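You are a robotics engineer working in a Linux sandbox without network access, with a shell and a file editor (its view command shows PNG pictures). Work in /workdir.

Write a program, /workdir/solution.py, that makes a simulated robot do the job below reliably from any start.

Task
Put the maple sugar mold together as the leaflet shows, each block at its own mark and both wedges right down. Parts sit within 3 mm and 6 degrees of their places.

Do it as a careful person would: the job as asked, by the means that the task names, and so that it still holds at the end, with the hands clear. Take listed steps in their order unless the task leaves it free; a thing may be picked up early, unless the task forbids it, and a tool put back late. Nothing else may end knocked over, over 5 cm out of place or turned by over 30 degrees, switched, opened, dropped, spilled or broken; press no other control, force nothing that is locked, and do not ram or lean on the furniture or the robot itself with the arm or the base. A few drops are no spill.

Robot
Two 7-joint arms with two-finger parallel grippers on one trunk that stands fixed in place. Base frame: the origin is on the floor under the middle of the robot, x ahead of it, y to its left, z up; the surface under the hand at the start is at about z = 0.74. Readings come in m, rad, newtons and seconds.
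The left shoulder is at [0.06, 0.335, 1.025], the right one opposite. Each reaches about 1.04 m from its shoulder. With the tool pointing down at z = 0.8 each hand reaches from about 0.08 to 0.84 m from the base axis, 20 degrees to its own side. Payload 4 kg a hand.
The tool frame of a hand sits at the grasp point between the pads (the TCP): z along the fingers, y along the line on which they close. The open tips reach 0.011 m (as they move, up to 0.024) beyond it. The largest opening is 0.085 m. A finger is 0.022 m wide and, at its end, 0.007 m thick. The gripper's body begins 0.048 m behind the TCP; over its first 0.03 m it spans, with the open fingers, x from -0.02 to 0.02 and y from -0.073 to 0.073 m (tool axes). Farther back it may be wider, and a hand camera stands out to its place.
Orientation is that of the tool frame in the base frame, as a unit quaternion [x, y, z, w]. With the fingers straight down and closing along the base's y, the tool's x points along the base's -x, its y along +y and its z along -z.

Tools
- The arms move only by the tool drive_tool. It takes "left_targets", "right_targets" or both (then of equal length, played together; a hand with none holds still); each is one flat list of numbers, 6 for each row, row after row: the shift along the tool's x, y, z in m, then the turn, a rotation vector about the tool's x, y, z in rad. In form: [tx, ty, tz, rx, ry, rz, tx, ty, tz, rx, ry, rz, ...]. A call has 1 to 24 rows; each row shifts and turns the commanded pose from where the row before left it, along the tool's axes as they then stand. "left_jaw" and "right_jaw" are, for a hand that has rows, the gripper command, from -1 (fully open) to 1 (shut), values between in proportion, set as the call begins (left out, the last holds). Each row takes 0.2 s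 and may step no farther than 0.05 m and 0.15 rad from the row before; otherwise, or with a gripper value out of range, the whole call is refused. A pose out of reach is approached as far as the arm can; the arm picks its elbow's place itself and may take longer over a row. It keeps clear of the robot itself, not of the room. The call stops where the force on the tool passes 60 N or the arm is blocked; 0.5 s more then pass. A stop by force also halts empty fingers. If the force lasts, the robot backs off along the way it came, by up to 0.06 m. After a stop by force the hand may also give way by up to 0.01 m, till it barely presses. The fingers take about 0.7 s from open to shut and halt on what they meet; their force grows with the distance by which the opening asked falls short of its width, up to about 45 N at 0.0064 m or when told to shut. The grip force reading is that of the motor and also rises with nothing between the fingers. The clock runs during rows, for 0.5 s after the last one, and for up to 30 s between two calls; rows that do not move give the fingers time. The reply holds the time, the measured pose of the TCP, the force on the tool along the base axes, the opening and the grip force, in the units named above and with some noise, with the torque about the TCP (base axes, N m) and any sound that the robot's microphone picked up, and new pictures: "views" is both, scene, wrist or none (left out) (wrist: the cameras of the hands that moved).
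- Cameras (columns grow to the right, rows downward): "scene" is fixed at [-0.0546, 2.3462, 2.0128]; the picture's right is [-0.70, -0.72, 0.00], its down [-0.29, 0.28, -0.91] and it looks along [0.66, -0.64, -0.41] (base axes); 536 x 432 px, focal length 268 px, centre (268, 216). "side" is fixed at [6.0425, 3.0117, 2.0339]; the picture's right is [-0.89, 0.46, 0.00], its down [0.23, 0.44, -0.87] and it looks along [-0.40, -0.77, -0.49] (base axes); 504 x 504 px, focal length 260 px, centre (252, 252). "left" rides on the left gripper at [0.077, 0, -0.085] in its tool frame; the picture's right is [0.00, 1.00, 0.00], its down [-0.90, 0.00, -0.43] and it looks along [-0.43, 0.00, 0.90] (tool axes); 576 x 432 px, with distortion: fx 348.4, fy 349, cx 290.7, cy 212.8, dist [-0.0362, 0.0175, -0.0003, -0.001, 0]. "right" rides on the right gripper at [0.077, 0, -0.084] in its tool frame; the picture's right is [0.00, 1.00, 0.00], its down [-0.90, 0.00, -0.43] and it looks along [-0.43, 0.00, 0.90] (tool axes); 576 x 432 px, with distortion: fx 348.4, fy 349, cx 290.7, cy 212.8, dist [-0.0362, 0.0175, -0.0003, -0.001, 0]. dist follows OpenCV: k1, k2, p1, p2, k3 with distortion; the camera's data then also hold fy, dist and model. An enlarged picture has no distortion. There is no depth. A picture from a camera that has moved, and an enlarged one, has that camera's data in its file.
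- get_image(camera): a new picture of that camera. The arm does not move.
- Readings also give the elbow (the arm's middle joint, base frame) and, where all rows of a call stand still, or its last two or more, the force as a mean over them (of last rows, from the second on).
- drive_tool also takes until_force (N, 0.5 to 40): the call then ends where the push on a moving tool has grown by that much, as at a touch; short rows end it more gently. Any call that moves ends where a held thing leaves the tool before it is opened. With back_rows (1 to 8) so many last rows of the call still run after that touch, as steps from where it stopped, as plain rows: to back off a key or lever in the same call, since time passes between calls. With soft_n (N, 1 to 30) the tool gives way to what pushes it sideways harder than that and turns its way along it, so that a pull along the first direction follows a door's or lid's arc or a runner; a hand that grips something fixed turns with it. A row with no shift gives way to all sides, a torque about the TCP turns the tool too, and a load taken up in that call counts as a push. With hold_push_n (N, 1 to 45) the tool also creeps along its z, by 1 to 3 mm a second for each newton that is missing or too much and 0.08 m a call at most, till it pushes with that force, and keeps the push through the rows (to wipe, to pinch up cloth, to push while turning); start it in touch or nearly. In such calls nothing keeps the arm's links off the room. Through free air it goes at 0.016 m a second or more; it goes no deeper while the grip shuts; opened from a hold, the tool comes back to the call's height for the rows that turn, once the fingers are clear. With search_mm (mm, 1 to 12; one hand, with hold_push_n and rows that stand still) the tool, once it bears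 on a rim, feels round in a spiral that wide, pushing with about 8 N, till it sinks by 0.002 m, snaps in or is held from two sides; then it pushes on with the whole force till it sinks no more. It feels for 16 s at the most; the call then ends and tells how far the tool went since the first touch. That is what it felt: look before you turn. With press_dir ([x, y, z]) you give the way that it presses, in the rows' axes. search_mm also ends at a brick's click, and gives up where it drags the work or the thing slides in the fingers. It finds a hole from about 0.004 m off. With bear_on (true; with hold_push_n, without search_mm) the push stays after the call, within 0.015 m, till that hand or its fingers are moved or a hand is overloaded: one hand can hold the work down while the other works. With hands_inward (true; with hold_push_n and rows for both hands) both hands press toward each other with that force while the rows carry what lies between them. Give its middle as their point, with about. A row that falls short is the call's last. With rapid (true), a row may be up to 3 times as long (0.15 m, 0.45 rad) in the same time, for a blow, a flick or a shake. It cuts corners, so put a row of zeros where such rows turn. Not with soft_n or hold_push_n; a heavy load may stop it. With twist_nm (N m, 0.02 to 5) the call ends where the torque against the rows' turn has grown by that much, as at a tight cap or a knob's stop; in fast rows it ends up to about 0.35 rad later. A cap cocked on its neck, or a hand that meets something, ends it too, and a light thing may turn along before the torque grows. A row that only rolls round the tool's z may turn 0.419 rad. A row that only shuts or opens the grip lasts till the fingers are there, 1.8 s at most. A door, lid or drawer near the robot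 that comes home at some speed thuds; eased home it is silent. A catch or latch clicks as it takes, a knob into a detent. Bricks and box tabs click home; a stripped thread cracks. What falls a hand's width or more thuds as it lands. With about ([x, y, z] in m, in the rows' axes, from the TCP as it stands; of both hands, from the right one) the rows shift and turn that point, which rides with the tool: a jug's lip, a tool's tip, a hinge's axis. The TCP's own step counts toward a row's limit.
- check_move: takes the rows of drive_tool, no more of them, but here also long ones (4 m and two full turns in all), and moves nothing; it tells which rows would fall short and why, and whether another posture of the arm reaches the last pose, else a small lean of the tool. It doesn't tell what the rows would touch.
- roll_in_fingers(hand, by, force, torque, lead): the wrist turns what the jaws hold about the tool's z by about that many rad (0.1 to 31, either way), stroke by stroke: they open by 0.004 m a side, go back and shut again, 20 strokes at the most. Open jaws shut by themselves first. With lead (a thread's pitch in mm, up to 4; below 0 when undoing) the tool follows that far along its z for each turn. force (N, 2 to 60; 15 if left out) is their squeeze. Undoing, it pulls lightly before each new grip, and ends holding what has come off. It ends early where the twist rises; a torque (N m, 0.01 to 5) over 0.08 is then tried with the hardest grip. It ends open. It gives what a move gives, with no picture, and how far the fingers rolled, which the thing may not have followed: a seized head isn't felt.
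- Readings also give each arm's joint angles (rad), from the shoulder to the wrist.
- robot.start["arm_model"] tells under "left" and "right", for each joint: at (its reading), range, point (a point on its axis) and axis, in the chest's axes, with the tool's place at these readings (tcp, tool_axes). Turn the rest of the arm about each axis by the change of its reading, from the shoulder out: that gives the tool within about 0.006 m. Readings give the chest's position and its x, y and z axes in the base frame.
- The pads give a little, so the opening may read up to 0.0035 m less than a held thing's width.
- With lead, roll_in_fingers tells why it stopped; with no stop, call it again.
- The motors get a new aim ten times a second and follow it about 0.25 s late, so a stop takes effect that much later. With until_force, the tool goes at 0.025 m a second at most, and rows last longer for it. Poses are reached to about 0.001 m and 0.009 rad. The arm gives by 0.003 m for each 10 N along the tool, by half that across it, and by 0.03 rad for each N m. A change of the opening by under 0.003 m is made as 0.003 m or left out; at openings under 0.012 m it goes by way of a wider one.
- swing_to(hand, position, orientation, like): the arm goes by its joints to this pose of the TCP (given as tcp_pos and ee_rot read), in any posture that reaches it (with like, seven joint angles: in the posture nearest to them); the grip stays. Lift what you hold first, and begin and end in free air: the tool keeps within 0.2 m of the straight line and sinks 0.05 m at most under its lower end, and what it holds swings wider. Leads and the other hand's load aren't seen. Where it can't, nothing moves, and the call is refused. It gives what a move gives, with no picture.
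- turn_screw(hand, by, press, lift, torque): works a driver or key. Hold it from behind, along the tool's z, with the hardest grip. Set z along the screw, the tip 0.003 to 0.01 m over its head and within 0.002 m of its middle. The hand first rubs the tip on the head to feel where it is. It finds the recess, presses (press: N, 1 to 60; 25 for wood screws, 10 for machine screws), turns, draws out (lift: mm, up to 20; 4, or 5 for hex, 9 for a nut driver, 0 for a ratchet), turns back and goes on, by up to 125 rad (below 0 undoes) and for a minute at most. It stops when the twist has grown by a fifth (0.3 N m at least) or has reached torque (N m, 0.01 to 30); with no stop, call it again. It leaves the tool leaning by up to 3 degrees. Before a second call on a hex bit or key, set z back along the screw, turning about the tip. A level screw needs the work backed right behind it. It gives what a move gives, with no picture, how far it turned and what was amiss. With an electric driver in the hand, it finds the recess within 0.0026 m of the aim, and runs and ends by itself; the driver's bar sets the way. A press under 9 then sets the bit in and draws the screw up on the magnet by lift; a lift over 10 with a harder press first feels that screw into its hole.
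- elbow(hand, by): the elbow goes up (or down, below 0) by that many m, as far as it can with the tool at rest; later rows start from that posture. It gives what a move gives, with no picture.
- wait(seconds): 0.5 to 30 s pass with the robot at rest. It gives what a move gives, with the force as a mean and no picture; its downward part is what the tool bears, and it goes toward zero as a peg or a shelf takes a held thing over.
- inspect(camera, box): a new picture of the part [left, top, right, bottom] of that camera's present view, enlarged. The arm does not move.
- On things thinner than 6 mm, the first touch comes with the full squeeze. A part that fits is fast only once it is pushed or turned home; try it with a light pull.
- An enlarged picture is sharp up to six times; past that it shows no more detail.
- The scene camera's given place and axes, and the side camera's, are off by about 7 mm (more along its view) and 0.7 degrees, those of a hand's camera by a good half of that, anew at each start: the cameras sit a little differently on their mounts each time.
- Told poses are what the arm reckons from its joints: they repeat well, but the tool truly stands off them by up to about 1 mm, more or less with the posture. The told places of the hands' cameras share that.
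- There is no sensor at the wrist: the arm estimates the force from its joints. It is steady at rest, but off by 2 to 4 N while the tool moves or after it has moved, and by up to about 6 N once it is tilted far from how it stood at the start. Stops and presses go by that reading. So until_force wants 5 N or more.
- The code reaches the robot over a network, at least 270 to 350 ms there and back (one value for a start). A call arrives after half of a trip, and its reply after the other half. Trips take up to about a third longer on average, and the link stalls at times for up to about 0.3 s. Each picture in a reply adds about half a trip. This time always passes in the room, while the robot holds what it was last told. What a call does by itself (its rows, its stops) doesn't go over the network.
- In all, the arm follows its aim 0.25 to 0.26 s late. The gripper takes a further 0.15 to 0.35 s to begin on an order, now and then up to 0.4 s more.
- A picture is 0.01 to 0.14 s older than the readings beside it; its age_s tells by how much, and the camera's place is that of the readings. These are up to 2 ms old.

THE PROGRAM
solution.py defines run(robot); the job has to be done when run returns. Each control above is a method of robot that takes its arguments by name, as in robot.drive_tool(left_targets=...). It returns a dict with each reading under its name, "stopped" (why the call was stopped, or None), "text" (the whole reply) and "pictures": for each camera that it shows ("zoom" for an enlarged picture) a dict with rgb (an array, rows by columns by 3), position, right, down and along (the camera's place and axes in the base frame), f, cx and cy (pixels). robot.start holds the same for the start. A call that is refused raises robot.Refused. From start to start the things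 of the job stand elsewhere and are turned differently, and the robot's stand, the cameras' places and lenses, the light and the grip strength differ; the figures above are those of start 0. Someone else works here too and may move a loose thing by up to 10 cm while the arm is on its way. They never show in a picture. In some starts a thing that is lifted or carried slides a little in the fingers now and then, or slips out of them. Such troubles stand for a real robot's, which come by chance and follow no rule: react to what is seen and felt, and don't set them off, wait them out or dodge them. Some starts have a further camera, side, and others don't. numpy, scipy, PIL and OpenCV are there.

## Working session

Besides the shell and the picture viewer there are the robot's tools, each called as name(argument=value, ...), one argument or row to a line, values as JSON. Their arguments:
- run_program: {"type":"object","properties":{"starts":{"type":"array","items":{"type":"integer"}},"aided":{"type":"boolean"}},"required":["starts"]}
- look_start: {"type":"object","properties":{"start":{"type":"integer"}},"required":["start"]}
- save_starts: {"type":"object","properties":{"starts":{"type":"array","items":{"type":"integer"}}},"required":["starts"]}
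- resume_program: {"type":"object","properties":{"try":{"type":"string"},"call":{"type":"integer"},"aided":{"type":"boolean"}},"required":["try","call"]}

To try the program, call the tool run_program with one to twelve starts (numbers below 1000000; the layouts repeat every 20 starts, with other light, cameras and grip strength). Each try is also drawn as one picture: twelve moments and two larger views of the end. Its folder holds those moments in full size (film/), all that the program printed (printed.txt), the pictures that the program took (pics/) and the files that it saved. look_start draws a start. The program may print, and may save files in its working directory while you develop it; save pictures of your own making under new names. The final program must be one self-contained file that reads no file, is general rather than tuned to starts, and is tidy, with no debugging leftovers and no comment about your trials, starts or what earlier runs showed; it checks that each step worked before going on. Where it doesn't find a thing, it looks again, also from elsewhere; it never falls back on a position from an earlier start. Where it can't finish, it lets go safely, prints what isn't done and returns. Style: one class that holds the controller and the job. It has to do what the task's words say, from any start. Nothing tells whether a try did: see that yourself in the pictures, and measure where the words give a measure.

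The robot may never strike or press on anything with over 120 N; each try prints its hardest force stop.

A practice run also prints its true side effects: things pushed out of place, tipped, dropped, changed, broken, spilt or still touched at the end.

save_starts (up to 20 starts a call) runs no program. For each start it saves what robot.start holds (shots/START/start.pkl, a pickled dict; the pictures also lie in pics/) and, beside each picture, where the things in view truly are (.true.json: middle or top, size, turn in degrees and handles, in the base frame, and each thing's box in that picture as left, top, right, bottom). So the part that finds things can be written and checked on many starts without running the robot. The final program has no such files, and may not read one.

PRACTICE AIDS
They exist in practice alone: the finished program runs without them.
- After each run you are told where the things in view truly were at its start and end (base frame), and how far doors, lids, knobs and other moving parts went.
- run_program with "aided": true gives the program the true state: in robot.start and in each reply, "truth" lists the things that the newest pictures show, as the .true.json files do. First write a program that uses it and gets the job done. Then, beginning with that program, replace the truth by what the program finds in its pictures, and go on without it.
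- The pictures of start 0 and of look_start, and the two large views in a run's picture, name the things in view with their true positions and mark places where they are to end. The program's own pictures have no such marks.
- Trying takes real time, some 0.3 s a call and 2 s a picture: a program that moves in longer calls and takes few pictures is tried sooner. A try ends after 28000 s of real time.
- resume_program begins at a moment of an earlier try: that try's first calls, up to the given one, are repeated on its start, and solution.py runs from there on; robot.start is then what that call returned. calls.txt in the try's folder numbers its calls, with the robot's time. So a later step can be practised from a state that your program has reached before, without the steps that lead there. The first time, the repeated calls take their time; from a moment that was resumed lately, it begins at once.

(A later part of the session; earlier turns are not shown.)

```bash
cd /workdir && cat src/a_geom.py src/b_parts.py
```

```text
"""Puts the maple sugar mold together with two arms and their hand cameras."""
import heapq
import itertools
from contextlib import suppress
from functools import lru_cache
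from types import SimpleNamespace as Record

import cv2
import numpy as np
from numpy.linalg import inv as inverse
from scipy.optimize import least_squares
from scipy.spatial import ConvexHull
from scipy.spatial.transform import Rotation

MM = 1e-3
DEG = np.pi / 180
UP = np.array([0.0, 0.0, 1.0])


# ---------------------------------------------------------------- poses (4 x 4 matrices)

def pose_of(position=(0, 0, 0), rotation=np.eye(3)):
    pose = np.eye(4)
    pose[:3, :3], pose[:3, 3] = rotation, position
    return pose


def shift(x=0.0, y=0.0, z=0.0):
    return pose_of((x, y, z))


def turn(axis, angle):
    """Rotation about the x, y or z axis."""
    return pose_of(rotation=cv2.Rodrigues(angle * np.eye(3)['xyz'.index(axis)])[0])


def apply(pose, points):
    return np.asarray(points) @ pose[:3, :3].T + pose[:3, 3]


def nudged(pose, twist):
    """The pose shifted and turned about its own origin by a twist given in the outer frame."""
    twist = np.asarray(twist, float)
    return pose_of(pose[:3, 3] + twist[:3], cv2.Rodrigues(twist[3:])[0] @ pose[:3, :3])


def twist_between(start, end):
    """The twist with which nudged() takes start to end."""
    rotation = Rotation.from_matrix(end[:3, :3] @ start[:3, :3].T)
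    return np.r_[end[:3, 3] - start[:3, 3], rotation.as_rotvec()]


def apart(one, other):
    """Distance and angle between two poses."""
    twist = twist_between(one, other)
    return np.linalg.norm(twist[:3]), np.linalg.norm(twist[3:])


def raised(pose, height, direction=UP):
    return shift(*(height * direction)) @ pose


def levelled(pose):
    return pose_of(pose[:3, 3]) @ turn('z', np.arctan2(pose[1, 0], pose[0, 0]))


def wrapped(angle):
    return (angle + np.pi) % (2 * np.pi) - np.pi


def unit(vectors):
    return vectors / np.maximum(np.linalg.norm(vectors, axis=-1, keepdims=True), 1e-12)


# ---------------------------------------------------------------- shapes (unions of convex solids)

def box(xs, ys, zs):
    return np.array(list(itertools.product(xs, ys, zs)), float)


def span(middle, width):
    return middle - width / 2, middle + width / 2


def bevelled(xs, ys, zs, bevel):
    limits = np.array([xs, ys, zs], float)
    inner = limits + [bevel, -bevel]
    return np.vstack([box(*np.where(np.arange(3)[:, None] == axis, limits, inner)) for axis in range(3)])


def rectangle(xs, ys, z):
    return box(xs, ys, [z])[[0, 1, 3, 2]]


def ring(x, y, z, radius, count=16):
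    angles = np.arange(count) * 2 * np.pi / count
    return np.c_[x + radius * np.cos(angles), y + radius * np.sin(angles), np.full(count, z)]


def faces_of(solids):
    """Face planes (normal, offset) of convex solids, repeated to one length."""
    faces = [np.unique(ConvexHull(solid).equations.round(9), axis=0) for solid in solids]
    count = max(map(len, faces))
    return np.array([np.resize(planes, (count, 4)) for planes in faces])


def clearance(faces, points):
    """Roughly how far each point lies outside the solids; negative inside."""
    heights = points @ faces[..., :3].reshape(-1, 3).T + faces[..., 3].ravel()
    return heights.reshape(len(points), *faces.shape[:2]).max(2).min(1)


def hidden(faces, eye, points):
    """Whether the solids cut the line of sight from the eye to each point."""
    height = faces[..., :3] @ eye + faces[..., 3]
    slope = ((points - eye) @ faces[..., :3].reshape(-1, 3).T).reshape(len(points), *height.shape)
    cut = -height / np.where(np.abs(slope) < 1e-12, 1e-12, slope)
    enter = np.where(slope < 0, cut, 0).max(2)
    leave = np.where(slope >= 0, cut, 1).min(2)
    return (enter < np.minimum(leave, 1)).any(1)


def creases_of(solid, step):
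    """Rows of point, direction and the two face normals, sampled along the edges of a convex solid."""
    hull = ConvexHull(solid)
    for face, neighbours in enumerate(hull.neighbors):
        for other in neighbours[neighbours > face]:
            normals = hull.equations[[face, other], :3]
            if normals[0] @ normals[1] < 0.999:
                start, end = solid[np.intersect1d(hull.simplices[face], hull.simplices[other])]
                yield from ((point, unit(end - start), *normals) for point in points_along(start, end, step))


def points_along(start, end, step):
    count = max(1, round(np.linalg.norm(end - start) / step))
    return start + (np.arange(count)[:, None] + 0.5) / count * (end - start)


def make_shape(kind, sharp=(), smooth=(), outlines=(), relief=0.0, step=2.0, sanding=0.15):
    """A shape from millimetre data, with sample points along its creases and flat outlines.

    The creases of the smooth solids show only where they lie on the silhouette. With a relief, the outlines
    (clockwise) stand that high, and show at their foot on the near side.
    """
    solids = [solid * MM for solid in (*sharp, *smooth)]
    faces = faces_of(solids)
    creases = [np.array(list(creases_of(solid, step * MM))) for solid in solids]
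    for rows in creases[:len(sharp)]:
        rows[:, 2:] = 0
    creases = np.vstack(creases)
    points, directions = creases[:, 0], creases[:, 1]
    across = unit(np.cross(directions, np.eye(3)[np.abs(directions).argmin(1)]))
    angles = (np.arange(32) + 0.5)[:, None, None] * np.pi / 16
    spokes = np.cos(angles) * across + np.sin(angles) * np.cross(directions, across)
    free = np.array([clearance(faces, points + 0.2 * MM * spoke) > 0 for spoke in spokes])
    outward, opening = unit((spokes * free[..., None]).sum(0)), free.sum(0)
    probes = points + 0.1 * MM * outward
    creases[opening > 20, 0] -= sanding * MM * outward[opening > 20]
    rows = list(np.concatenate([creases, probes[:, None]], 1)[(opening > 0) & (opening != 16)])
    for outline in outlines:
        for start, end in zip(outline * MM, np.roll(outline, -1, 0) * MM):
            way = unit(end - start)
            for top, normal in ((relief, UP), (0, -UP)) if relief else ((0, 0 * UP),):
                rows += [(point, way, normal, np.cross(UP, way), point + 0.3 * MM * UP)
                         for point in points_along(start, end, step * MM) + top * MM * UP]
    rows, corners = np.array(rows), np.vstack(solids)
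    frame = np.vstack([corners, [solid.mean(0) for solid in solids], rows[::max(1, int(4 / step)), 0]])
    return Record(kind=kind, solids=solids, faces=faces, points=rows[:, 0], directions=rows[:, 1], normals=rows[:, 2:4],
                  probes=rows[:, 4], corners=corners[ConvexHull(corners).vertices], frame=frame,
                  low=corners.min(0), high=corners.max(0), middle=(corners.min(0) + corners.max(0)) / 2)


def joined(kind, bodies):
    """One rigid shape made of several bodies (pairs of shape and pose)."""
    count = max(shape.faces.shape[1] for shape, _ in bodies)
    faces = np.vstack([shape.faces.take(range(count), 1, mode='wrap') @ inverse(pose) for shape, pose in bodies])
    places = {name: np.vstack([apply(pose, getattr(shape, name)) for shape, pose in bodies])
              for name in ('points', 'probes', 'frame', 'corners')}
    ways = {name: np.vstack([getattr(shape, name) @ pose[:3, :3].T for shape, pose in bodies])
            for name in ('directions', 'normals')}
    low, high = places['frame'].min(0), places['frame'].max(0)
    return Record(kind=kind, faces=faces, low=low, high=high, middle=(low + high) / 2, **places, **ways)


def room_around(shape, pose, others, enough=0.03):
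    """The least gap between a body and the others; negative where they overlap."""
    least = enough
    for other, at in others:
        relative = inverse(at) @ pose
        corners = apply(relative, shape.corners)
        if (corners.min(0) > other.high + least).any() or (corners.max(0) < other.low - least).any():
            continue
        for points, solid in ((apply(relative, shape.frame), other), (apply(inverse(relative), other.frame), shape)):
            margin = max(least, 0)
            points = points[((points > solid.low - margin) & (points < solid.high + margin)).all(1)]
            if len(points):
                least = min(least, clearance(solid.faces, points).min())
    return least


# ---------------------------------------------------------------- the kit (millimetres, origins at the foot)

PLATE = 18                      # height of the base's plate
MIDLINE = 3.5                   # the mold's middle, across the base
PINS = [(x, MIDLINE + y) for x in (-113, 113) for y in (-37, 37)]
MARKS = {'tree': -58, 'heart': 0, 'star': 58}
BOARD = 11                      # height of the boards on which the parts wait


def motif(name, scale=1.0, at=(0, 0, 16)):
    """Outline of a block's picture."""
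    if name == 'tree':
        half = np.array([(0, 19), (7, 7.7), (3.6, 7.7), (10.8, -2.5), (5.5, -2.5), (14, -13), (2.2, -13), (2.2, -19)])
        outline = np.vstack([half, half[:0:-1] * (-1, 1)])
    elif name == 'star':
        angles = np.arange(10) * np.pi / 5
        outline = np.c_[np.sin(angles), np.cos(angles)] * np.tile([19.5, 8.7], 5)[:, None] - (0, 1.5)
    else:
        t = np.arange(24) * np.pi / 12
        height = 13 * np.cos(t) - 5 * np.cos(2 * t) - 2 * np.cos(3 * t) - np.cos(4 * t)
        outline = 1.08 * np.c_[16 * np.sin(t) ** 3, height + 2.4]
    return np.c_[outline * scale, np.zeros(len(outline))] + at


def base_shape():
    studs = [bevelled(span(x, 20), span(MIDLINE, 20), (0, PLATE + 7), 1) for x in MARKS.values()]
    studs.append(bevelled(span(-87, 8), span(MIDLINE, 64.5), (0, 63), 1))
    studs = [np.maximum(stud, (-999, -999, PLATE)) for stud in studs]
    pins = [np.vstack([ring(x, y, PLATE + z, r, 12) for z, r in ((0, 4), (13, 4), (17, 2))]) for x, y in PINS]
    marks = [motif(name, 0.47, (x, -56, PLATE)) for name, x in MARKS.items()]
    return make_shape('base', [box(span(0, 285.3), span(0, 137.4), (2, PLATE))], studs + pins, marks)


def side_shape():
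    lands = np.reshape([-101.3, *(edge for x in (-87, -29, 29, 87) for edge in span(x, 9.3)), 101.3], (5, 2))
    solids = [box(span(0, 202.6), (-9, 4), (0, 45))] + [box(xs, (4, 9), (0, 45)) for xs in lands]
    for end in (-1, 1):
        solids += [box((101.3 * end, 124.7 * end), (-9, 9), (0, 39)), box((124.7 * end, 135 * end), (-9, 9), (0, 45))]
    return make_shape('side', solids, outlines=[ring(x, 0, 39, 4.7) for x in (-113, 113)])


def yoke_shape():
    across = span(0, 22)
    legs = [np.vstack([box(across, (51 * end, 63 * end), (6, 26)), box(across, (54 * end, 63 * end), [0])])
            for end in (-1, 1)]
    return make_shape('yoke', [box(across, span(0, 126), (26, 44)), *legs], step=1.5, sanding=0.05,
                      outlines=[rectangle(span(0, 11.3), span(-46.7, 9.5), 44)])


def wedge_shape():
    stem = np.vstack([box(span(0, 10), span(0, 7.9), (12.5, 40)), box(span(0, 10), span(0, 2), [0])])
    return make_shape('wedge', smooth=[stem, bevelled(span(0, 22), span(0, 14), (40, 58), 1.3)], step=1)


def divider_shape():
    slab = np.vstack([box(span(0, 8), span(0, 64.6), (4, 60)), box(span(0, 8), span(0, 58.6), [0])])
    return make_shape('divider', [slab], step=1.5)


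def block_shape(name):
    slab = box(span(0, 48.2), span(0, 54), (0, 16))
    return make_shape(name, [slab], outlines=[motif(name)], relief=3, step=1.5, sanding=0.05)


def board_shape(name, length, width, rack):
    return make_shape(name, [box(span(0, length), span(0, width), (4, BOARD)), box(*rack)], step=4)


def leaflet_shape():
    easel = np.vstack([box(span(0, 420), span(0, 193), [0]), box(span(0, 420), span(0, 2), [265])])
    return make_shape('leaflet', [easel], step=6)


SHAPES = {shape.kind: shape for shape in (
    base_shape(), side_shape(), yoke_shape(), wedge_shape(), divider_shape(), leaflet_shape(), *map(block_shape, MARKS),
    board_shape('frame board', 285, 225, (span(0, 120), span(85, 30), (BOARD, 41))),
    board_shape('print board', 225, 200, (span(0, 150), span(45, 80), (BOARD, 25))),
)}
FITTINGS = ('leaflet', 'frame board', 'print board')
FLAT = ('base', 'mold', *FITTINGS)      # these always stand level on the table
STOCK = {'base': 1, 'leaflet': 1, 'print board': 1, 'frame board': 1, 'side': 2, 'divider': 3,
         'tree': 1, 'heart': 1, 'star': 1, 'wedge': 2, 'yoke': 2}

# Turns that leave a part looking the same.
SYMMETRIES = {kind: [np.eye(4)] + [turn('z', np.pi)] * (kind in ('wedge', 'divider')) for kind in SHAPES}

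# The faces on which a part can rest, upright first.
RESTINGS = [turn(axis, angle * DEG) for axis, angle in zip('yyyxxy', (0, 90, -90, 90, -90, 180))]

# The push in newtons with which a kind goes in, and how far in metres it may seem to stand proud in the hand.
FITS = {'side': (10, 0.003), 'divider': (12, 0.006), 'yoke': (10, 0.0025), 'wedge': (8, 0.007),
        **dict.fromkeys(MARKS, (20, 0.002))}


def make_seat(name, kind, place, gates, mates=(), reverse=False, release=0):
    """A part's place on the base.

    The gates are the heights above it at which the part enters something, each with a sideways allowance. The mates
    are the seats of the parts that it fits into. With a release, the part is let go that high and then pressed home.
    """
    pose = shift(*np.multiply(place, MM)) @ turn('z', np.pi * reverse)
    return Record(name=name, kind=kind, pose=pose, gates=np.multiply(gates, MM), mates=mates, release=release * MM)


def leaflet_steps():
    """The seats, grouped and ordered as in the leaflet."""
    ends, sides = {'tree-end': -113, 'star-end': 113}, ('marked-edge side', 'plain-edge side')
    return [
        [make_seat(f'{kind} block', kind, (x, MIDLINE, PLATE), [(45, 1.5, 0)] * (kind == 'tree') + [(7, 0, 0)])
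         for kind, x in MARKS.items()],
        [make_seat(name, 'side', (0, MIDLINE + 37 * way, PLATE), [(45, 0, way), (17, 0, 0.7 * way)], reverse=way > 0)
         for name, way in zip(sides, (-1, 1))],
        [make_seat(f'divider after the {kind}', 'divider', (x + 29, MIDLINE, PLATE), [(45, 0, 0)], sides)
         for kind, x in MARKS.items()],
        [make_seat(f'{end} yoke', 'yoke', (x, -0.4, PLATE + 13), [(26, 0, 0.7), (6, 0, 0)], sides)
         for end, x in ends.items()],
        # A wedge that is pushed in by the hand would tip its yoke like a seesaw.
        [make_seat(f'{end} wedge', 'wedge', (x, -47.1, PLATE + 17), [(40, 0, 0.5)], [f'{end} yoke'], release=22)
         for end, x in ends.items()],
    ]


# ---------------------------------------------------------------- the hand (tool frame)

DOWN = turn('y', np.pi)         # fingers down, camera toward the robot
WIDEST = 0.085


def tip_depth(gap):
    """How far the fingertips reach beyond the TCP at this opening."""
    return np.sqrt(0.0575 ** 2 - (gap / 2 - 0.0055) ** 2) - 0.033


def pad_solid(face, tip, side, thickness=6.5):
    profile = [(x, tip - z) for x, z in ((11, 37.5), (11, 4), (9.8, 1.2), (7, 0))]
    return np.array([(x * flip, side * y, z) for x, z in profile for flip in (-1, 1) for y in (face, face + thickness)])


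def hand_solids(gap):
    """Fingers, links, body, camera and wrist at this opening, in millimetres."""
    face, tip = gap / 2 / MM, tip_depth(gap) / MM
    solids = []
    for side in (-1, 1):
        back = [(6.5, 6), (9.5, 6), (13.5, 13), (13.5, 40), (6.5, 40)]
        links = [(face + 1, tip - 39), (face + 16, tip - 37), (face + 31, tip - 45), (48 + 0.6 * face, -90),
                 (0, -90), (min(face, 12), -50)]
        solids += [pad_solid(face, tip, side),
                   np.array([(x, side * (face + y), tip - z) for y, z in back for x in (-8, 8)]),
                   np.array([(x, side * y, z) for y, z in links for x in (-19, 19)])]
    return solids + [box((-20, 20), (-40, 40), (-70, -48)), box((-52, 40), (-20, 20), (-120, -76)),
                     np.vstack([ring(0, 0, z, 47, 8) for z in (-72, -350)]),
                     box((40, 102), (-18, 18), (-120, -76)), box((40, 85), (-47, 47), (-170, -125))]


@lru_cache(maxsize=None)
def hand_parts(millimetres):
    solids = hand_solids(millimetres * MM)
    return Record(whole=make_shape('hand', solids, step=5), jaws=make_shape('hand', solids[:7], step=20),
                  unpadded=make_shape('hand', [solids[index] for index in (2, 5, 6, 7, 8, 9, 10)], step=5))


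def hand_at(gap):
    """The whole hand, the jaws that its camera sees, and what lies behind the fingers, at this opening."""
    return hand_parts(int(np.clip(round(gap / MM), 0, 85)))


# Where a kind can be gripped: the middle and size of a box, a cost for each axis along which the jaws may close,
# and a cost for each centimetre between the grip and the box's middle.
HANDLES = {
    'base': [((-87, MIDLINE, 42), (8, 64.5, 42), {1: 0, 0: 1}, 0.1)],
    'side': [((0, 0, 22.5), (200, 18, 45), {1: 0, 2: 0.5}, 0.25)],
    'yoke': [((0, 0, 35), (22, 126, 18), {0: 0, 2: 0.5}, 0.1)],
    'wedge': [((0, 0, 49), (22, 14, 18), {0: 0, 1: 1}, 0.5), ((0, 0, 25), (10, 7.9, 24), {0: 0.5, 1: 0.5}, 0.2)],
    'divider': [((0, 0, 30), (8, 64.6, 60), {0: 0, 1: 1, 2: 1}, 0.3)],
    **{kind: [((0, 0, 8), (48.2, 54, 16), {0: 0, 1: 0}, 0.5)] for kind in MARKS},
}


def grasps_across(middle, size, axis, lever_cost):
    """Tool poses that grip a box across one axis, each with a cost that favours broad, balanced holds."""
    closing = np.eye(3)[axis]
    face = box(*([0] if index == axis else np.arange(0.5, length) - length / 2 for index, length in enumerate(size)))
    for angle in np.arange(0, 360, 15) * DEG:
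        approach = cv2.Rodrigues(closing * angle)[0] @ np.roll(closing, 1)
        lateral = np.cross(closing, approach)
        across, along = face @ lateral, face @ approach
        count = int((across.max() - 4) / 6)
        for offset, depth in itertools.product(np.arange(-count, count + 1) * 6, (5, 7, 9, 11, 14, 18, 23)):
            band = np.abs(across - offset) < 10
            tip = along[band].min() + depth
            touched = face[band & (along < tip)]
            if len(touched) >= 45:
                tcp = (middle + offset * lateral + tip * approach) * MM - tip_depth(size[axis] * MM) * approach
                cost = 2.5 * np.exp(-len(touched) / 200) + lever_cost * np.linalg.norm(touched.mean(0)) / 10
                yield from ((pose_of(tcp, np.c_[flip * lateral, flip * closing, approach]), cost) for flip in (1, -1))


@lru_cache(maxsize=None)
def grasps_for(kind):
    """Tool poses in the part's frame, with the widths gripped and the costs."""
    grasps = [(pose, size[axis] * MM, cost + extra)
              for middle, size, axes, lever_cost in HANDLES[kind] for axis, extra in axes.items()
              for pose, cost in grasps_across(middle, size, axis, lever_cost)]
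    poses, widths, costs = map(np.array, zip(*grasps))
    return Record(poses=poses, widths=widths, costs=costs)


# ---------------------------------------------------------------- the arms

HANDS = {'left': 1, 'right': -1}
SHOULDER = {hand: np.array([0.06, 0.335 * way, 1.025]) for hand, way in HANDS.items()}
UPPER_ARM, FOREARM = 0.42, 0.315
WRIST_LENGTH = 0.31             # from the wrist's middle to the TCP
ARM_LENGTH = 0.728              # from the shoulder to the wrist's middle, nearly stretched


def wrist_from(hand, poses):
    """Where the wrist stands from the shoulder for one or many tool poses."""
    return poses[..., :3, 3] - WRIST_LENGTH * poses[..., :3, 2] - SHOULDER[hand]


def heading(poses):
    """How far the tool is turned about the vertical, whatever its lean."""
    return np.arctan2(-poses[..., 1, 0] - poses[..., 0, 1], poses[..., 1, 1] - poses[..., 0, 0])


def bearing(hand, poses):
    wrist = wrist_from(hand, poses)
    return np.arctan2(wrist[..., 1], wrist[..., 0])


def wrist_angles(hand, poses):
    """With the elbow up: the wrist's bend, the sine of its downward part, and the last joint's angle."""
    wrist = wrist_from(hand, poses)
    stretch = np.linalg.norm(wrist, axis=-1, keepdims=True)
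    corner = np.arccos(np.clip((stretch ** 2 + FOREARM ** 2 - UPPER_ARM ** 2) / (2 * stretch * FOREARM), -1, 1))
    pitch, ahead = np.arcsin(wrist[..., 2:] / stretch) - corner, unit(wrist * [1, 1, 0])
    forearm, below = (ahead * np.cos(angle) + UP * np.sin(angle) for angle in (pitch, pitch - np.pi / 2))
    x, y, z = ((poses[..., :3, axis] * forearm).sum(-1) for axis in range(3))
    return np.arccos(np.clip(z, -1, 1)), (poses[..., :3, 2] * below).sum(-1), np.arctan2(-HANDS[hand] * y, x)


def strain(hand, poses):
    """A cost for tool poses: it grows near the arm's limits, and is infinite beyond them."""
    stretch = np.linalg.norm(wrist_from(hand, poses), axis=-1)
    lean = np.arccos(np.clip(-poses[..., 2, 2], -1, 1))
    bend, droop, roll = wrist_angles(hand, poses)
    excesses = ((30, stretch - ARM_LENGTH + 0.03), (20, 0.34 - stretch), (8, bend - 1.75), (4, 0.15 - droop),
                (1.5, np.abs(roll) - 2.35), (4, np.abs(roll) - 2.85))
    cost = (lean / (25 * DEG)) ** 1.5 + sum(weight * np.maximum(excess, 0) for weight, excess in excesses)
    return np.where((stretch < ARM_LENGTH) & (stretch > 0.26), cost, np.inf)


def upright(pose):
    """The tool pose without its lean."""
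    return shift(*pose[:3, 3]) @ turn('z', heading(pose)) @ DOWN


def glide(start, end, spin=None, step=0.04, swivel=0.14):
    """Evenly spaced poses from start (left out) to end, turning about the vertical by spin on the way."""
    spin = wrapped(heading(end) - heading(start)) if spin is None else spin
    rest = twist_between(start, turn('z', -spin) @ end)[3:]
    way = end[:3, 3] - start[:3, 3]
    count = int(np.ceil(max(np.linalg.norm(way) / step, (abs(spin) + np.linalg.norm(rest)) / swivel, 1)))
    return [nudged(nudged(start, np.r_[way, rest] * share), np.r_[0, 0, 0, 0, 0, spin * share])
            for share in np.arange(1, count + 1) / count]


def way_through(corners, spin):
    """Poses from the first corner (left out) through the others, turning by spin on the middle stretch."""
    stretches = list(zip(corners, corners[1:]))
    return [pose for index, (start, end) in enumerate(stretches)
            for pose in glide(start, end, spin if index == len(stretches) // 2 else None)]


def swayed(poses, direction):
    """The poses moved a little to and fro, with which a part slips past a rim that it just misses."""
    return [raised(pose, 0.0011 * np.sin(index * np.pi / 4), direction) for index, pose in enumerate(poses)]


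def rows_through(poses):
    """The drive rows that lead from the first pose through the others."""
    return [twist_between(np.eye(4), inverse(one) @ other) for one, other in zip(poses, poses[1:])]
```

```bash
cd /workdir && cat src/c_vision.py src/d_search.py; cat dev/debug_tail.py
```

```text
# ---------------------------------------------------------------- pictures

def project(view, points):
    local = apply(inverse(view.camera), points)
    return local[..., :2] / np.maximum(local[..., 2:], 0.01) * view.focal + view.centre


def in_frame(view, pixels, margin=3):
    size = np.array(view.image.shape[1::-1])
    return ((pixels > margin) & (pixels < size - 1 - margin)).all(-1)


def unobstructed(view, points, bodies):
    """Which points none of the bodies (pairs of shape and pose) hides from the camera."""
    seen = np.ones(len(points), bool)
    eye = view.camera[:3, 3]
    sight = unit(points - eye)
    for shape, pose in bodies:
        middle = apply(pose, shape.middle) - eye
        radius = np.linalg.norm(shape.high - shape.low) / 2
        near = seen & (middle @ middle - (sight @ middle) ** 2 < radius ** 2)
        if near.any():
            into = inverse(pose)
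            seen[near] = ~hidden(shape.faces, apply(into, eye), apply(into, points[near]))
    return seen


def edge_profiles(view, shape, pose, others, reach, most):
    """Edge strength across each visible crease, reach pixels either way, and how a twist moves the crease."""
    points = apply(pose, shape.points)
    facing = np.einsum('nki,ni->nk', shape.normals, shape.points - apply(inverse(pose), view.camera[:3, 3]))
    chosen = np.flatnonzero(in_frame(view, project(view, points)) & (facing.prod(1) <= 0))
    chosen = chosen[::max(1, len(chosen) // (2 * most))]
    chosen = chosen[unobstructed(view, apply(pose, shape.probes[chosen]), [(shape, pose), *view.hand_bodies, *others])]
    points = points[chosen]
    pixels = project(view, points)
    along = project(view, points + MM * shape.directions[chosen] @ pose[:3, :3].T) - pixels
    normal = unit(along) @ [[0, 1], [-1, 0]]
    offsets = np.arange(-reach - 1, reach + 2)
    if not len(chosen):
        return chosen, np.zeros((0, 2 * reach + 1)), np.zeros((0, 6))
    colours = 0
    for aside in (-1.2, 0, 1.2):
        grid = ((pixels + aside * unit(along))[:, None] + offsets[:, None] * normal[:, None]).astype(np.float32)
        colours = colours + cv2.remap(view.image, grid, None, cv2.INTER_LINEAR, borderMode=cv2.BORDER_REPLICATE) / 3
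    strength = np.linalg.norm(colours[:, 2:] - colours[:, :-2], axis=2)
    strength /= np.sqrt(colours.mean((1, 2)) / 255 + 0.1)[:, None] * 25
    moved = np.stack([project(view, points + 1e-4 * axis) - pixels for axis in np.eye(3)], 2) / 1e-4
    slope = np.einsum('ni,nij->nj', normal, moved)
    return chosen, strength, np.c_[slope, np.cross(points - pose[:3, 3], slope)]


def nearest_edges(strength, expected):
    """Sub-pixel offset and weight of the edge that lies nearest to the expected offset in each profile."""
    before, here, after = strength[:, :-2], strength[:, 1:-1], strength[:, 2:]
    peak = (here > before) & (here >= after) & (here > 0.25)
    offsets = np.arange(here.shape[1]) - here.shape[1] // 2
    offsets = offsets + 0.5 * (before - after) / np.minimum(before - 2 * here + after, -1e-6)
    appeal = np.where(peak, np.sqrt(np.minimum(here, 3)) / (1 + ((offsets - expected[:, None]) / 1.5) ** 2), 0)
    best = np.arange(len(here)), appeal.argmax(1)
    return np.where(peak[best], offsets[best], 99), np.minimum(here[best], 1) * peak[best]


def coarse_twist(strength, slopes, spread, rng):
    """The twist, within about the spread, that lays the most creases on edges (cross-entropy search)."""
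    reach = strength.shape[1] // 2
    strength = np.minimum(strength, 1).astype(np.float32)
    strength -= strength.mean(1, keepdims=True)
    rows = np.arange(len(strength)) * strength.shape[1]
    mean, scatter = np.zeros(6), np.diag(spread ** 2)
    for blur, count in ((reach / 8, 1500), (reach / 12, 600), (reach / 20, 400), (0.3, 300), (0.3, 300)):
        table = cv2.GaussianBlur(strength, (0, 1), max(blur, 0.3)).ravel()
        twists = np.vstack([mean, rng.multivariate_normal(mean, scatter, count, method='eigh')])
        columns = np.clip(np.rint(twists @ slopes.T).astype(int) + reach, 0, 2 * reach)
        score = table[rows + columns].mean(1) - 0.002 * ((twists / spread) ** 2).sum(1)
        best = twists[np.argsort(-score)[:15]]
        mean = best[:3].mean(0)
        scatter = np.cov(best.T) + np.diag((0.03 * spread) ** 2)
    return best[0]


def fit_pose(views, shape, guess, spread, others=(), search=True):
    """Lays the shape's creases on the pictures' edges, from a guess that is good to about the spread.

    The result tells the pose, the share of the visible creases that found an edge, and the information matrix.
    """
    spread, pose, rng = np.asarray(spread, float), guess, np.random.default_rng(0)

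    def measure(reach, most):
        _, strengths, slopes = zip(*(edge_profiles(view, shape, pose, others, reach, most) for view in views))
        return np.vstack(strengths), np.vstack(slopes)

    if search:
        for scale in (1.0, 0.35):
            slopes = measure(1, 60)[1]
            if len(slopes) < 6:
                break
            reach = int(np.clip(2.5 * scale * np.linalg.norm(slopes * spread, axis=1).max(), 4, 60))
            pose = nudged(pose, coarse_twist(*measure(reach, 400 // len(views)), scale * spread, rng))
    support, count, information = 0.0, 0, np.diag(spread ** -2)
    for _ in range(2):
        strength, slopes = measure(5, 1500)
        count = len(slopes)
        if count < 6:
            break
        twist, drift = np.zeros(6), twist_between(guess, pose)
        for width in (2.0, 1.4, 1.0, 0.8, 0.8):
            offsets, weights = nearest_edges(strength, slopes @ twist)
            misfit = offsets - slopes @ twist
            trust = weights / (1 + (misfit / width) ** 2) ** 2 * min(1, 100 / count)
            information = (slopes.T * trust) @ slopes + np.diag(spread ** -2)
            twist = np.linalg.solve(information, slopes.T @ (trust * offsets) - drift / spread ** 2)
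        pose = nudged(pose, twist)
        support = np.mean(weights * np.exp(-(misfit / 1.5) ** 2))
    return Record(pose=pose, support=support, count=count, information=information)


# ---------------------------------------------------------------- finding things by colour and bulk

# Colours relative to the green table: log(red / green), log(green / blue), log(brightness).
# Each entry is the mean, the spread, and how the first two go together.
COLOURS = {
    'table': ((0.01, 0.0, -0.1), (0.04, 0.025, 0.4), 0.0),
    'board': ((0.12, -0.19, 0.2), (0.025, 0.025, 0.4), 0.4),
    'paper': ((0.24, -0.11, 0.65), (0.02, 0.018, 0.2), 0.3),
    'wood': ((0.40, 0.21, 0.42), (0.06, 0.07, 0.28), 0.7),
    'side': ((0.62, 0.09, -0.16), (0.12, 0.12, 0.5), 0.88),
    'yoke': ((0.41, 0.02, -0.45), (0.06, 0.07, 0.5), 0.8),
    'wedge': ((0.24, -0.04, 0.55), (0.05, 0.06, 0.3), 0.75),
    'tree': ((-0.11, 0.29, -0.04), (0.08, 0.07, 0.3), 0.0),
    'heart': ((1.03, -0.02, 0.06), (0.17, 0.08, 0.3), 0.0),
    'star': ((0.42, 0.84, 0.35), (0.07, 0.26, 0.3), 0.3),
}
PAINT = {'base': ['wood'], 'divider': ['wood'], 'frame board': ['board'], 'print board': ['board'],
         'leaflet': ['paper'], **{kind: [kind] for kind in ('side', 'yoke', 'wedge', 'table')},
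         **{kind: ['wood', kind] for kind in MARKS}, 'mold': ['wood', 'side', 'yoke', *MARKS]}
CELL = np.array([0.004, 0.004, 0.006])


def colour_shares(image):
    """For each colour class, how likely each pixel is to show it."""
    light = np.log(image + 4)
    green = (light[..., 1] - light[..., [0, 2]].max(2) > 0.08) & (image[..., 1] > 30)
    light -= np.median(light[green], 0) if green.any() else 0
    tone = np.dstack([light[..., 0] - light[..., 1], light[..., 1] - light[..., 2], light.mean(2)])
    odds = {}
    for name, (mean, spread, bond) in COLOURS.items():
        u, v, w = np.moveaxis((tone - np.float32(mean)) / np.float32(spread), 2, 0)
        distance = (u * u - 2 * bond * u * v + v * v) / (1 - bond ** 2) + w * w
        odds[name] = (1 + distance / 8) ** -6 * float(np.prod(spread) * np.sqrt(1 - bond ** 2)) ** -0.5
    total = sum(odds.values()) + 0.02
    return {name: value / total for name, value in odds.items()}


def hand_mask(view):
    mask = np.zeros(view.image.shape[:2], np.uint8)
    for shape, pose in view.hand_bodies:
        for solid in shape.solids:
            outline = cv2.convexHull(np.clip(project(view, apply(pose, solid)), -1e4, 1e4).astype(np.int32))
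            cv2.fillConvexPoly(mask, outline, 1)
    return cv2.dilate(mask, np.ones((9, 9))) > 0


def colour_space(views, low, high, headroom=0.0):
    """A grid of cells between two corners, and the pixel on which each cell falls in each view.

    Loose things are sought with their lowest points up to the headroom above the grid's floor.
    """
    cells = np.stack(np.meshgrid(*map(np.arange, low, high, CELL), indexing='ij'), -1).astype(np.float32)
    sights = []
    for view in views:
        pixels = project(view, cells.reshape(-1, 3))
        seen = np.flatnonzero(in_frame(view, pixels))
        flat = np.rint(pixels[seen]).astype(np.int32) @ np.int32([1, view.image.shape[1]])
        free = ~hand_mask(view).ravel()[flat]
        view.shares = view.shares or colour_shares(view.image)
        sights.append((view.shares, seen[free].astype(np.int32), flat[free]))
    return Record(low=np.array(low), size=cells.shape[:3], sights=sights, headroom=headroom, evidence={})


def evidence_for(space, kind):
    """How well the views agree that each cell has this kind's colour."""
    if kind in space.evidence:
        return space.evidence[kind]
    total, count = np.zeros((2, np.prod(space.size)), np.float32)
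    for shares, seen, flat in space.sights:
        share = sum(shares[name] for name in PAINT[kind])
        if kind in FITTINGS:
            share = share + 0.6 * (1 - sum(shares[name] for name in {'table', 'board', *PAINT[kind]}))
        total[seen] += np.log(0.15 + 0.85 * share).ravel()[flat]
        count[seen] += 1
    space.evidence = {kind: np.exp((total - 0.3) / (count + 0.2)).reshape(space.size)}
    return space.evidence[kind]


def table_outline(views, height):
    """The convex hull of the large patches of the table's colour."""
    space = colour_space(views, (0.1, -0.9, height), (1.1, 0.9, height + MM))
    _, labels, stats, _ = cv2.connectedComponentsWithStats(np.uint8(evidence_for(space, 'table')[..., 0] > 0.6))
    cells = np.argwhere(np.isin(labels, 1 + np.flatnonzero(stats[1:, cv2.CC_STAT_AREA] > 1500)))
    if not len(cells):
        raise RuntimeError('the table is not to be seen')
    return ConvexHull(space.low[:2] + cells * CELL[:2])


def likely_poses(space, shape, resting, others, most):
    """Poses at which the shape, resting this way up, fills cells of its colour and leaves those around it free."""
    evidence, rng = evidence_for(space, shape.kind), np.random.default_rng(0)
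    corners = apply(resting, shape.corners)
    low, high = corners.min(0), corners.max(0)
    radius = np.linalg.norm((high - low)[:2]) / 2
    inner = rng.uniform(low, np.minimum(high, [1, 1, low[2] + 0.06]), (12000, 3))
    shell = inner + unit(rng.normal(size=inner.shape) * [1, 1, 0]) * (0.009 + 0.13 * radius)
    depth, gap = (clearance(shape.faces, apply(inverse(resting), points)) for points in (inner, shell))
    inner, shell = (points[(depth < -MM) & (gap > 0.003)][:100] for points in (inner, shell))
    anchor = inner[np.linalg.norm(inner - inner.mean(0), axis=1).argmin()]
    offsets = np.vstack([inner, shell]) - anchor
    weights = np.repeat([1, -0.7], len(inner)) / len(inner)

    def score(trials):
        cos, sin = np.cos(trials[:, 3:]), np.sin(trials[:, 3:])
        turned = cos * offsets[:, 0] - sin * offsets[:, 1], sin * offsets[:, 0] + cos * offsets[:, 1], offsets[:, 2]
        index = [np.clip((trials[:, [axis]] + turned[axis] - space.low[axis]) / CELL[axis] + 0.5,
                         0, space.size[axis] - 1).astype(np.int32) for axis in range(3)]
        return evidence[tuple(index)] @ weights

    lowest = space.low[2] + anchor[2] - low[2]
    highest = lowest + (0 if shape.kind in FLAT else space.headroom)
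    anchors = space.low + np.argwhere(evidence > 0.45) * CELL
    anchors = rng.permutation(anchors[(anchors[:, 2] > lowest - 0.004) & (anchors[:, 2] < highest + 0.004)])[:6000]
    for other, pose in others:
        anchors = anchors[clearance(other.faces, apply(inverse(pose), anchors)) > 0.002]
    if not len(anchors):
        return []
    trials = np.c_[anchors[rng.integers(len(anchors), size=40000)], rng.uniform(-np.pi, np.pi, 40000)]
    trials = trials[np.argsort(-np.concatenate([score(batch) for batch in np.split(trials, 10)]))[:4000]]
    found = []
    while len(trials) and len(found) < 2 * most:
        best = trials[0]
        near = np.linalg.norm(trials[:, :2] - best[:2], axis=1) < 0.012 + 0.15 * radius
        trials = trials[~(near & (np.cos(trials[:, 3] - best[3]) > 0.85))]
        for step in (0.008, 0.005, 0.003, 0.002):
            around = np.vstack([best, best + rng.normal(size=(120, 4)) * step * [1, 1, 0.4, 1 / radius]])
            around[:, 2] = np.clip(around[:, 2], lowest, highest)
            best = around[score(around).argmax()]
        if not any(np.linalg.norm(best[:2] - known[:2]) < 0.01 and np.cos(best[3] - known[3]) > 0.95
                   for _, known in found):
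            found.append((score(best[None])[0], best))
    found.sort(key=lambda entry: -entry[0])
    return [shift(*best[:3]) @ turn('z', best[3]) @ shift(*-anchor) @ resting for _, best in found[:most]]


def look_alikes(shape, pose):
    """The turns after which the shape, as it lies, has nearly the same outline."""
    turns = [('z', 2)] * (shape.kind not in ('wedge', 'divider', 'leaflet'))
    if shape.kind in (*MARKS, 'print board'):
        turns += [('z', 1), ('z', 3)]
    if pose[2, 2] < 0.7:
        turns += [('x', 2), ('y', 2)] + [('x', 1), ('x', 3)] * (shape.kind == 'divider')
    return [shift(*shape.middle) @ turn(axis, quarters * np.pi / 2) @ shift(*-shape.middle) for axis, quarters in turns]


def turned_right(views, shape, fit, others):
    """The fit, or that of a look-alike turn which the pictures bear out clearly better, and that turn.

    Creases that find an edge count for a fit and the others against it, so a feature tells at either end.
    """
    trials = [(fit, np.eye(4))] + [(fit_pose(views, shape, fit.pose @ twin, [0.002] * 3 + [0.02] * 3, others), twin)
                                   for twin in look_alikes(shape, fit.pose)]
    return max(trials, key=lambda trial: trial[0].count * (trial[0].support - 0.5) + 6 * (trial[0] is fit))


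def share_in_view(view, shape, pose):
    points = apply(pose, shape.points[::len(shape.points) // 30])
    return (in_frame(view, project(view, points)) & unobstructed(view, points, view.hand_bodies)).mean()


def best_views(views, shape, pose, most):
    """The views that show the most of the shape, and from nearest."""
    worth = [share_in_view(view, shape, pose) / np.linalg.norm(view.camera[:3, 3] - pose[:3, 3]) for view in views]
    return [views[index] for index in np.argsort(worth)[::-1][:most]]


def colour_match(views, shape, pose, others):
    """How well the pictures show the shape's colours where this pose would put them."""
    kind = shape.kind
    points = np.random.default_rng(0).uniform(shape.low, shape.high, (600, 3))
    patches = [(points[clearance(shape.faces, points) < -MM][:100], PAINT[kind])]
    if kind in MARKS and pose[2, 2] > 0.7:
        points = box(np.arange(-20, 21, 2), np.arange(-20, 21, 2), [19])
        outline = motif(kind)[:, :2].astype(np.float32)
        depth = np.array([cv2.pointPolygonTest(outline, point[:2], True) for point in points])
        patches += [(points[depth > 1] * MM, [kind]), (points[(depth < -2.5) & (depth > -8)] * MM, ['wood'])]
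    match = 1.0
    for points, names in patches:
        points, shares = apply(pose, points), [0.0]
        for view in views:
            pixels = project(view, points)
            seen = in_frame(view, pixels) & unobstructed(view, points, [*view.hand_bodies, *others])
            columns, rows = np.rint(pixels[seen]).astype(int).T
            shares.extend(sum(view.shares[name][rows, columns] for name in names))
        match = min(match, np.mean(shares))
    return match


def best_fit(views, shape, guess, others):
    """The best of the fits from a rough guess: level, tilted or turned round. Its merit also counts the colours."""
    radius = np.linalg.norm(shape.high - shape.low) / 2
    views = best_views(views, shape, guess, 4)

    def attempt(start, slack, tilt, yaw):
        fit = fit_pose(views, shape, start, [slack, slack, 0.004, tilt, tilt, yaw], others)
        match = colour_match(views, shape, fit.pose, others)
        fit.merit = fit.support * min(match + 0.1, 1) ** 0.3 * min(fit.count / 150, 1) ** 0.5 - 0.1 * tilt
        return fit

    tilts = (0.005,) if shape.kind in FLAT else (0.01, min(0.006 / radius, 0.2))
    fits = [attempt(guess, 0.004 + 0.03 * radius, tilt, 0.02 + 0.007 / radius) for tilt in tilts]
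    best = max(fits, key=lambda fit: fit.merit)
    if best.support > 0.4:
        fits += [attempt(best.pose @ twin, 0.002, 0.02, 0.03) for twin in (np.eye(4), *look_alikes(shape, best.pose))]
    return max(fits, key=lambda fit: fit.merit)


def stands_clear(shape, pose, others):
    """Whether a thing at this pose keeps out of the others. Upright wedges and dividers stand in their racks."""
    racked = shape.kind in ('wedge', 'divider') and pose[2, 2] > 0.9
    boards = [body for body in others if 'board' in body[0].kind and not racked]
    solid = [body for body in others if 'board' not in body[0].kind]
    return room_around(shape, pose, solid) > -0.0025 and room_around(shape, pose, boards) > -0.005


def find(views, space, shape, wanted, others):
    """Poses of up to so many things of this shape: upright, else lying on a face, else leaning on something."""
    flat, found = shape.kind in FLAT, []
    leaning = [turn(axis, angle * DEG) @ resting for resting in RESTINGS for axis in 'xy' for angle in (-24, 24)]
    rounds = [(RESTINGS[:1], 6 + 3 * wanted), (RESTINGS[1:], 4), (leaning, 2)]
    for restings, most in rounds[:1] if flat else rounds:
        known = others + [(shape, fit.pose) for fit in found if fit.merit > 0.75]
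        guesses = [pose for resting in restings for pose in likely_poses(space, shape, resting, known, most)]
        fits, found = found + [best_fit(views, shape, guess, known) for guess in guesses], []
        for fit in sorted(fits, key=lambda fit: -fit.merit - 0.05 * np.abs(fit.pose[2, :3]).max() ** 8):
            if fit.merit > (0.5 if flat else 0.6) and len(found) < wanted:
                if stands_clear(shape, fit.pose, others + [(shape, other.pose) for other in found]):
                    found.append(fit)
        if len(found) == wanted and min(fit.merit for fit in found) > 0.75:
            break
    return [fit.pose for fit in found]


def calibrate(views, base, height):
    """The twist for each hand's camera mount, and the base's pose, with which all views of the base agree best."""
    fits = [(view, fit_pose([view], SHAPES['base'], base, [0.008] * 3 + [0.015] * 3)) for view in views]
    fits = [(view, fit) for view, fit in fits if fit.support > 0.55 and fit.count > 150]
    wobble = np.diag([0.0005] * 3 + [0.0012] * 3) ** 2
    level = raised(levelled(base), height - base[2, 3])

    def misfits(values):
        twists, pose = dict(zip(HANDS, values.reshape(3, 6))), nudged(level, values[12:])
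        result = [values[:12] / np.tile([0.005] * 3 + [0.008] * 3, 2), values[12:] / [1, 1, 0.001, 0.001, 0.001, 1]]
        for view, fit in fits:
            camera = view.tool @ nudged(inverse(view.tool) @ view.camera, twists[view.hand])
            error = twist_between(pose, camera @ inverse(view.camera) @ fit.pose)
            result.append(np.linalg.solve(np.linalg.cholesky(4 * np.linalg.inv(fit.information) + wobble), error))
        return np.concatenate(result)

    values = least_squares(misfits, np.zeros(18), x_scale=0.001, loss='soft_l1', f_scale=2).x
    return dict(zip(HANDS, values.reshape(3, 6))), nudged(level, values[12:])


# ======== development only
import pickle, time, traceback, sys
np.set_printoptions(precision=2, suppress=True, linewidth=200)
K6 = np.array([1e3] * 3 + [1 / DEG] * 3)
LOG = open('log.txt', 'w')
def log(*a): _print(*a, file=LOG, flush=True)
_print = print
def print(*a, **k):
    _print(*a, **k); log('SAID', *a)
    if sys.exc_info()[0]: log('   at', ' < '.join('%s:%d' % (f.name, f.lineno) for f in traceback.extract_tb(sys.exc_info()[2])[::-1] if f.name != 'g'))
STATE = Record(n=0, calls=0, view=None, job=None, depth=0, drops=0)
def wrap_method(name, before=None, after=None):
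    f = getattr(MoldBuilder, name)
    def g(self, *a, **k):
        if before: before(self, *a, **k)
        t = time.process_time()
        r = f(self, *a, **k)
        if after: after(self, r, time.process_time() - t, *a, **k)
        return r
    setattr(MoldBuilder, name, g)
def snap(self):
    v = STATE.view
    if v is not None:
        pickle.dump(dict(camera=v.camera, tool=v.tool, focal=v.focal, centre=v.centre, hand=v.hand, gap=STATE.gap, mount=self.mount[v.hand],
                         bodies=[(t.kind, t.pose.copy(), t.seat.name if t.seat else None) for t in self.things]), open('v%03d.pkl' % v.n, 'wb'))
def after_picture(self, v, dt, hand):
    STATE.n += 1; v.n = STATE.n; STATE.view = v; STATE.gap = self.gap(hand); snap(self)
    log('  pic', v.n, hand)
wrap_method('picture', after=after_picture)
_fit = fit_pose
FITLOG = []
def fit_pose(views, shape, guess, spread, others=(), search=True):
    r = _fit(views, shape, guess, spread, others, search)
    STATE.lastfit = r
    if STATE.depth == 0: FITLOG.append((shape.kind, r))
    return r
def before_see(self, *a): FITLOG.clear(); STATE.before = {id(t): t.pose for t in self.things}
def after_see(self, r, dt, view, thing=None, *a):
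    snap(self)
    t = thing if hasattr(thing, 'shape') else self.base
    f = next((f for k, f in FITLOG if np.allclose(f.pose, t.pose, atol=1e-7)), FITLOG[0][1])
    mates = [(k, '%.2f' % g.support, g.count) for k, g in FITLOG if k != 'mold'] if t is self.base else ''
    log('    see', t.kind, '%.2f' % f.support, f.count, 'n%d' % len(FITLOG), twist_between(STATE.before[id(t)], t.pose) * K6, *[' '.join(map(str, m)) for m in mates])
for _n in ('see_thing', 'see_held', 'see_mold'): wrap_method(_n, before_see, after_see)
def quiet(self, *a): STATE.depth += 1; STATE.before = {id(t): t.pose for t in self.things}; STATE.keep = list(self.things)
def loud(self, r, dt, *a):
    STATE.depth -= 1; snap(self)
    log('STOCK %.0fs' % dt, 'missing', self.missing(), 'lost', self.mold_lost, 'table %.4f' % self.table)
    for t in self.things:
        if id(t) not in STATE.before or max(apart(STATE.before[id(t)], t.pose) / np.array([.003, .06])) > 1:
            log('    +', t.kind, apply(t.pose, t.shape.middle) * 1e3, Rotation.from_matrix(t.pose[:3, :3]).as_euler('ZYX', True).round(0), t.seat.name if t.seat else '')
wrap_method('take_stock', quiet, loud)
def after_choose(self, p, dt, options):
    if p is None: return log('CHOOSE none of', len(options), '%.1fs' % dt)
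    log('CHOOSE', describe(p), 'of', len(options), '%.1fs' % dt)
def describe(p):
    return ' '.join(map(str, (p.thing.kind, p.hand, [s.seat.name for s in p.stations if hasattr(s, 'seat')], 'cost %.2f' % p.cost, 'tip', (p.grasp @ shift(z=tip_depth(p.width)))[:3, 3] * 1e3, 'dir', p.grasp[:3, 2],
        'w %.0f' % (p.width * 1e3), np.round(np.array(p.openings) * 1e3), 'lean', np.round([np.arccos(-(s.pose @ p.grasp)[2, 2]) / DEG for s in p.stations]))))
wrap_method('choose', after=after_choose)
wrap_method('plan_pass', after=lambda self, r, dt, *a: log('PASS %.1fs' % dt, *((describe(r[0]), '\n   ->', describe(r[1]), '\n   at', r[2][:3, 3], [(r[2] @ p.grasp)[:3, 2] for p in r[:2]]) if r else ['none'])))
def after_sight(self, r, dt, hand, seat):
    o = self.offset_from(seat, self.held[hand]) * 1e3; log('   offset', o.min(0), o.max(0))
wrap_method('sight', after=after_sight)
def after_seated(self, r, dt, t, s):
    snap(self); log('SEATED', s.name)
def after_seen(self, r, dt, views, t, s):
    f = STATE.lastfit; o = self.offset_from(s, Record(kind=t.kind, shape=t.shape, pose=f.pose)) * 1e3
    if not r or len(views) == 1 or not self.open_seats(): log('   check', s.name[-12:], r, '%.2f' % f.support, f.count, o.min(0).round(1), o.max(0).round(1))
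wrap_method('seen_seated', after=after_seen)
wrap_method('mark_seated', after=after_seated)
for _n in ('recover', 'put_down', 'hand_over', 'survey', 'press_home'): wrap_method(_n, before=lambda self, *a, n=_n: log(n.upper()))
def after_aim(self, r, dt, hand, asked):
    R, k = self.readings, STATE.last
    e = np.linspace(SHOULDER['left'], R['left_elbow'], 10); d = np.linalg.norm(np.c_[e[:, 0] - .27, np.maximum(min(self.left_edge, 1) + .05 - e[:, 1], 0), np.maximum(e[:, 2] - 1.02, 0)], axis=1).min()
    STATE.rail = min(getattr(STATE, 'rail', 9), d)
    if 'blocked' in (R['stopped'] or ''): _print('BLOCKED', R['stopped'])
    log('  drive t%.0f' % R['t'], hand[0], len(k[hand + '_targets']) // 6, 'err', twist_between(asked, self.tool[hand]) * K6, 'F', np.array(R[hand + '_wrist_force']).round(1), 'gap %.1f' % (self.gap(hand) * 1e3), ('q %s est %.1f el %s' % (np.round(R[hand + '_joint angles'], 1), wrist_angles(hand, self.tool[hand])[2], np.round(R[hand + '_elbow'], 2))) if len(k[hand + '_targets']) > 36 and 'until_force' not in k else '',
        'SEARCH' if 'search_mm' in k else 'uf%d' % k['until_force'] if 'until_force' in k else '', R['stopped'] or '', [l for l in R['text'].split('\n') if 'sound' in l.lower() or 'heard' in l.lower()] or '')
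wrap_method('follow_aim', after=after_aim)
class Counting:
    def __init__(self, robot): self.robot = robot; self.start = robot.start; self.Refused = robot.Refused
    def __getattr__(self, name):
        def call(**k):
            STATE.calls += 1; STATE.last = k
            r = getattr(self.robot, name)(**k)
            if name == 'check_move' and 'fall short' in r['text']: log('  CHECK', r['text'][:6], r['text'][r['text'].find('('):][:200], 'of', len(list(k.values())[0]) // 6)
            if name == 'swing_to': log('  SWING', r['text'][:300])
            return r
        return call
def checkpoint(self, *a):
    log('CHECKPOINT', STATE.calls)
    state = {k: v for k, v in vars(self).items() if k not in ('robot', 'readings')}
    shapes = [vars(t).pop('shape') for t in self.things]
    pickle.dump((state, STATE.calls, STATE.n), open('state%d.pkl' % STATE.calls, 'wb'))
    for t, s in zip(self.things, shapes): t.shape = s
wrap_method('advance', before=checkpoint)
def run(robot):
    robot = Counting(robot)
    if RESUME:
        job = MoldBuilder.__new__(MoldBuilder); job.robot = robot
        state, STATE.calls, STATE.n = pickle.load(open(RESUME, 'rb')); job.done = False; job.left_edge = 0.504; vars(job).update(state); job.steps = leaflet_steps()
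        seats = {s.name: s for s in itertools.chain(*job.steps)}
        for t in job.things: t.shape = SHAPES[t.kind]; t.seat = t.seat and seats[t.seat.name]
        job.note(robot.wait(seconds=0.5))
    else:
        job = MoldBuilder(robot)
    try:
        job.build()
    except Exception as e:
        log(traceback.format_exc()); print('CRASH', repr(e))
    print('seated', sum(bool(t.seat) for t in job.things), 't', job.readings['t'], 'cpu %.0f' % time.process_time(), 'rail %.2f edge %.2f' % (STATE.rail, job.left_edge))
```

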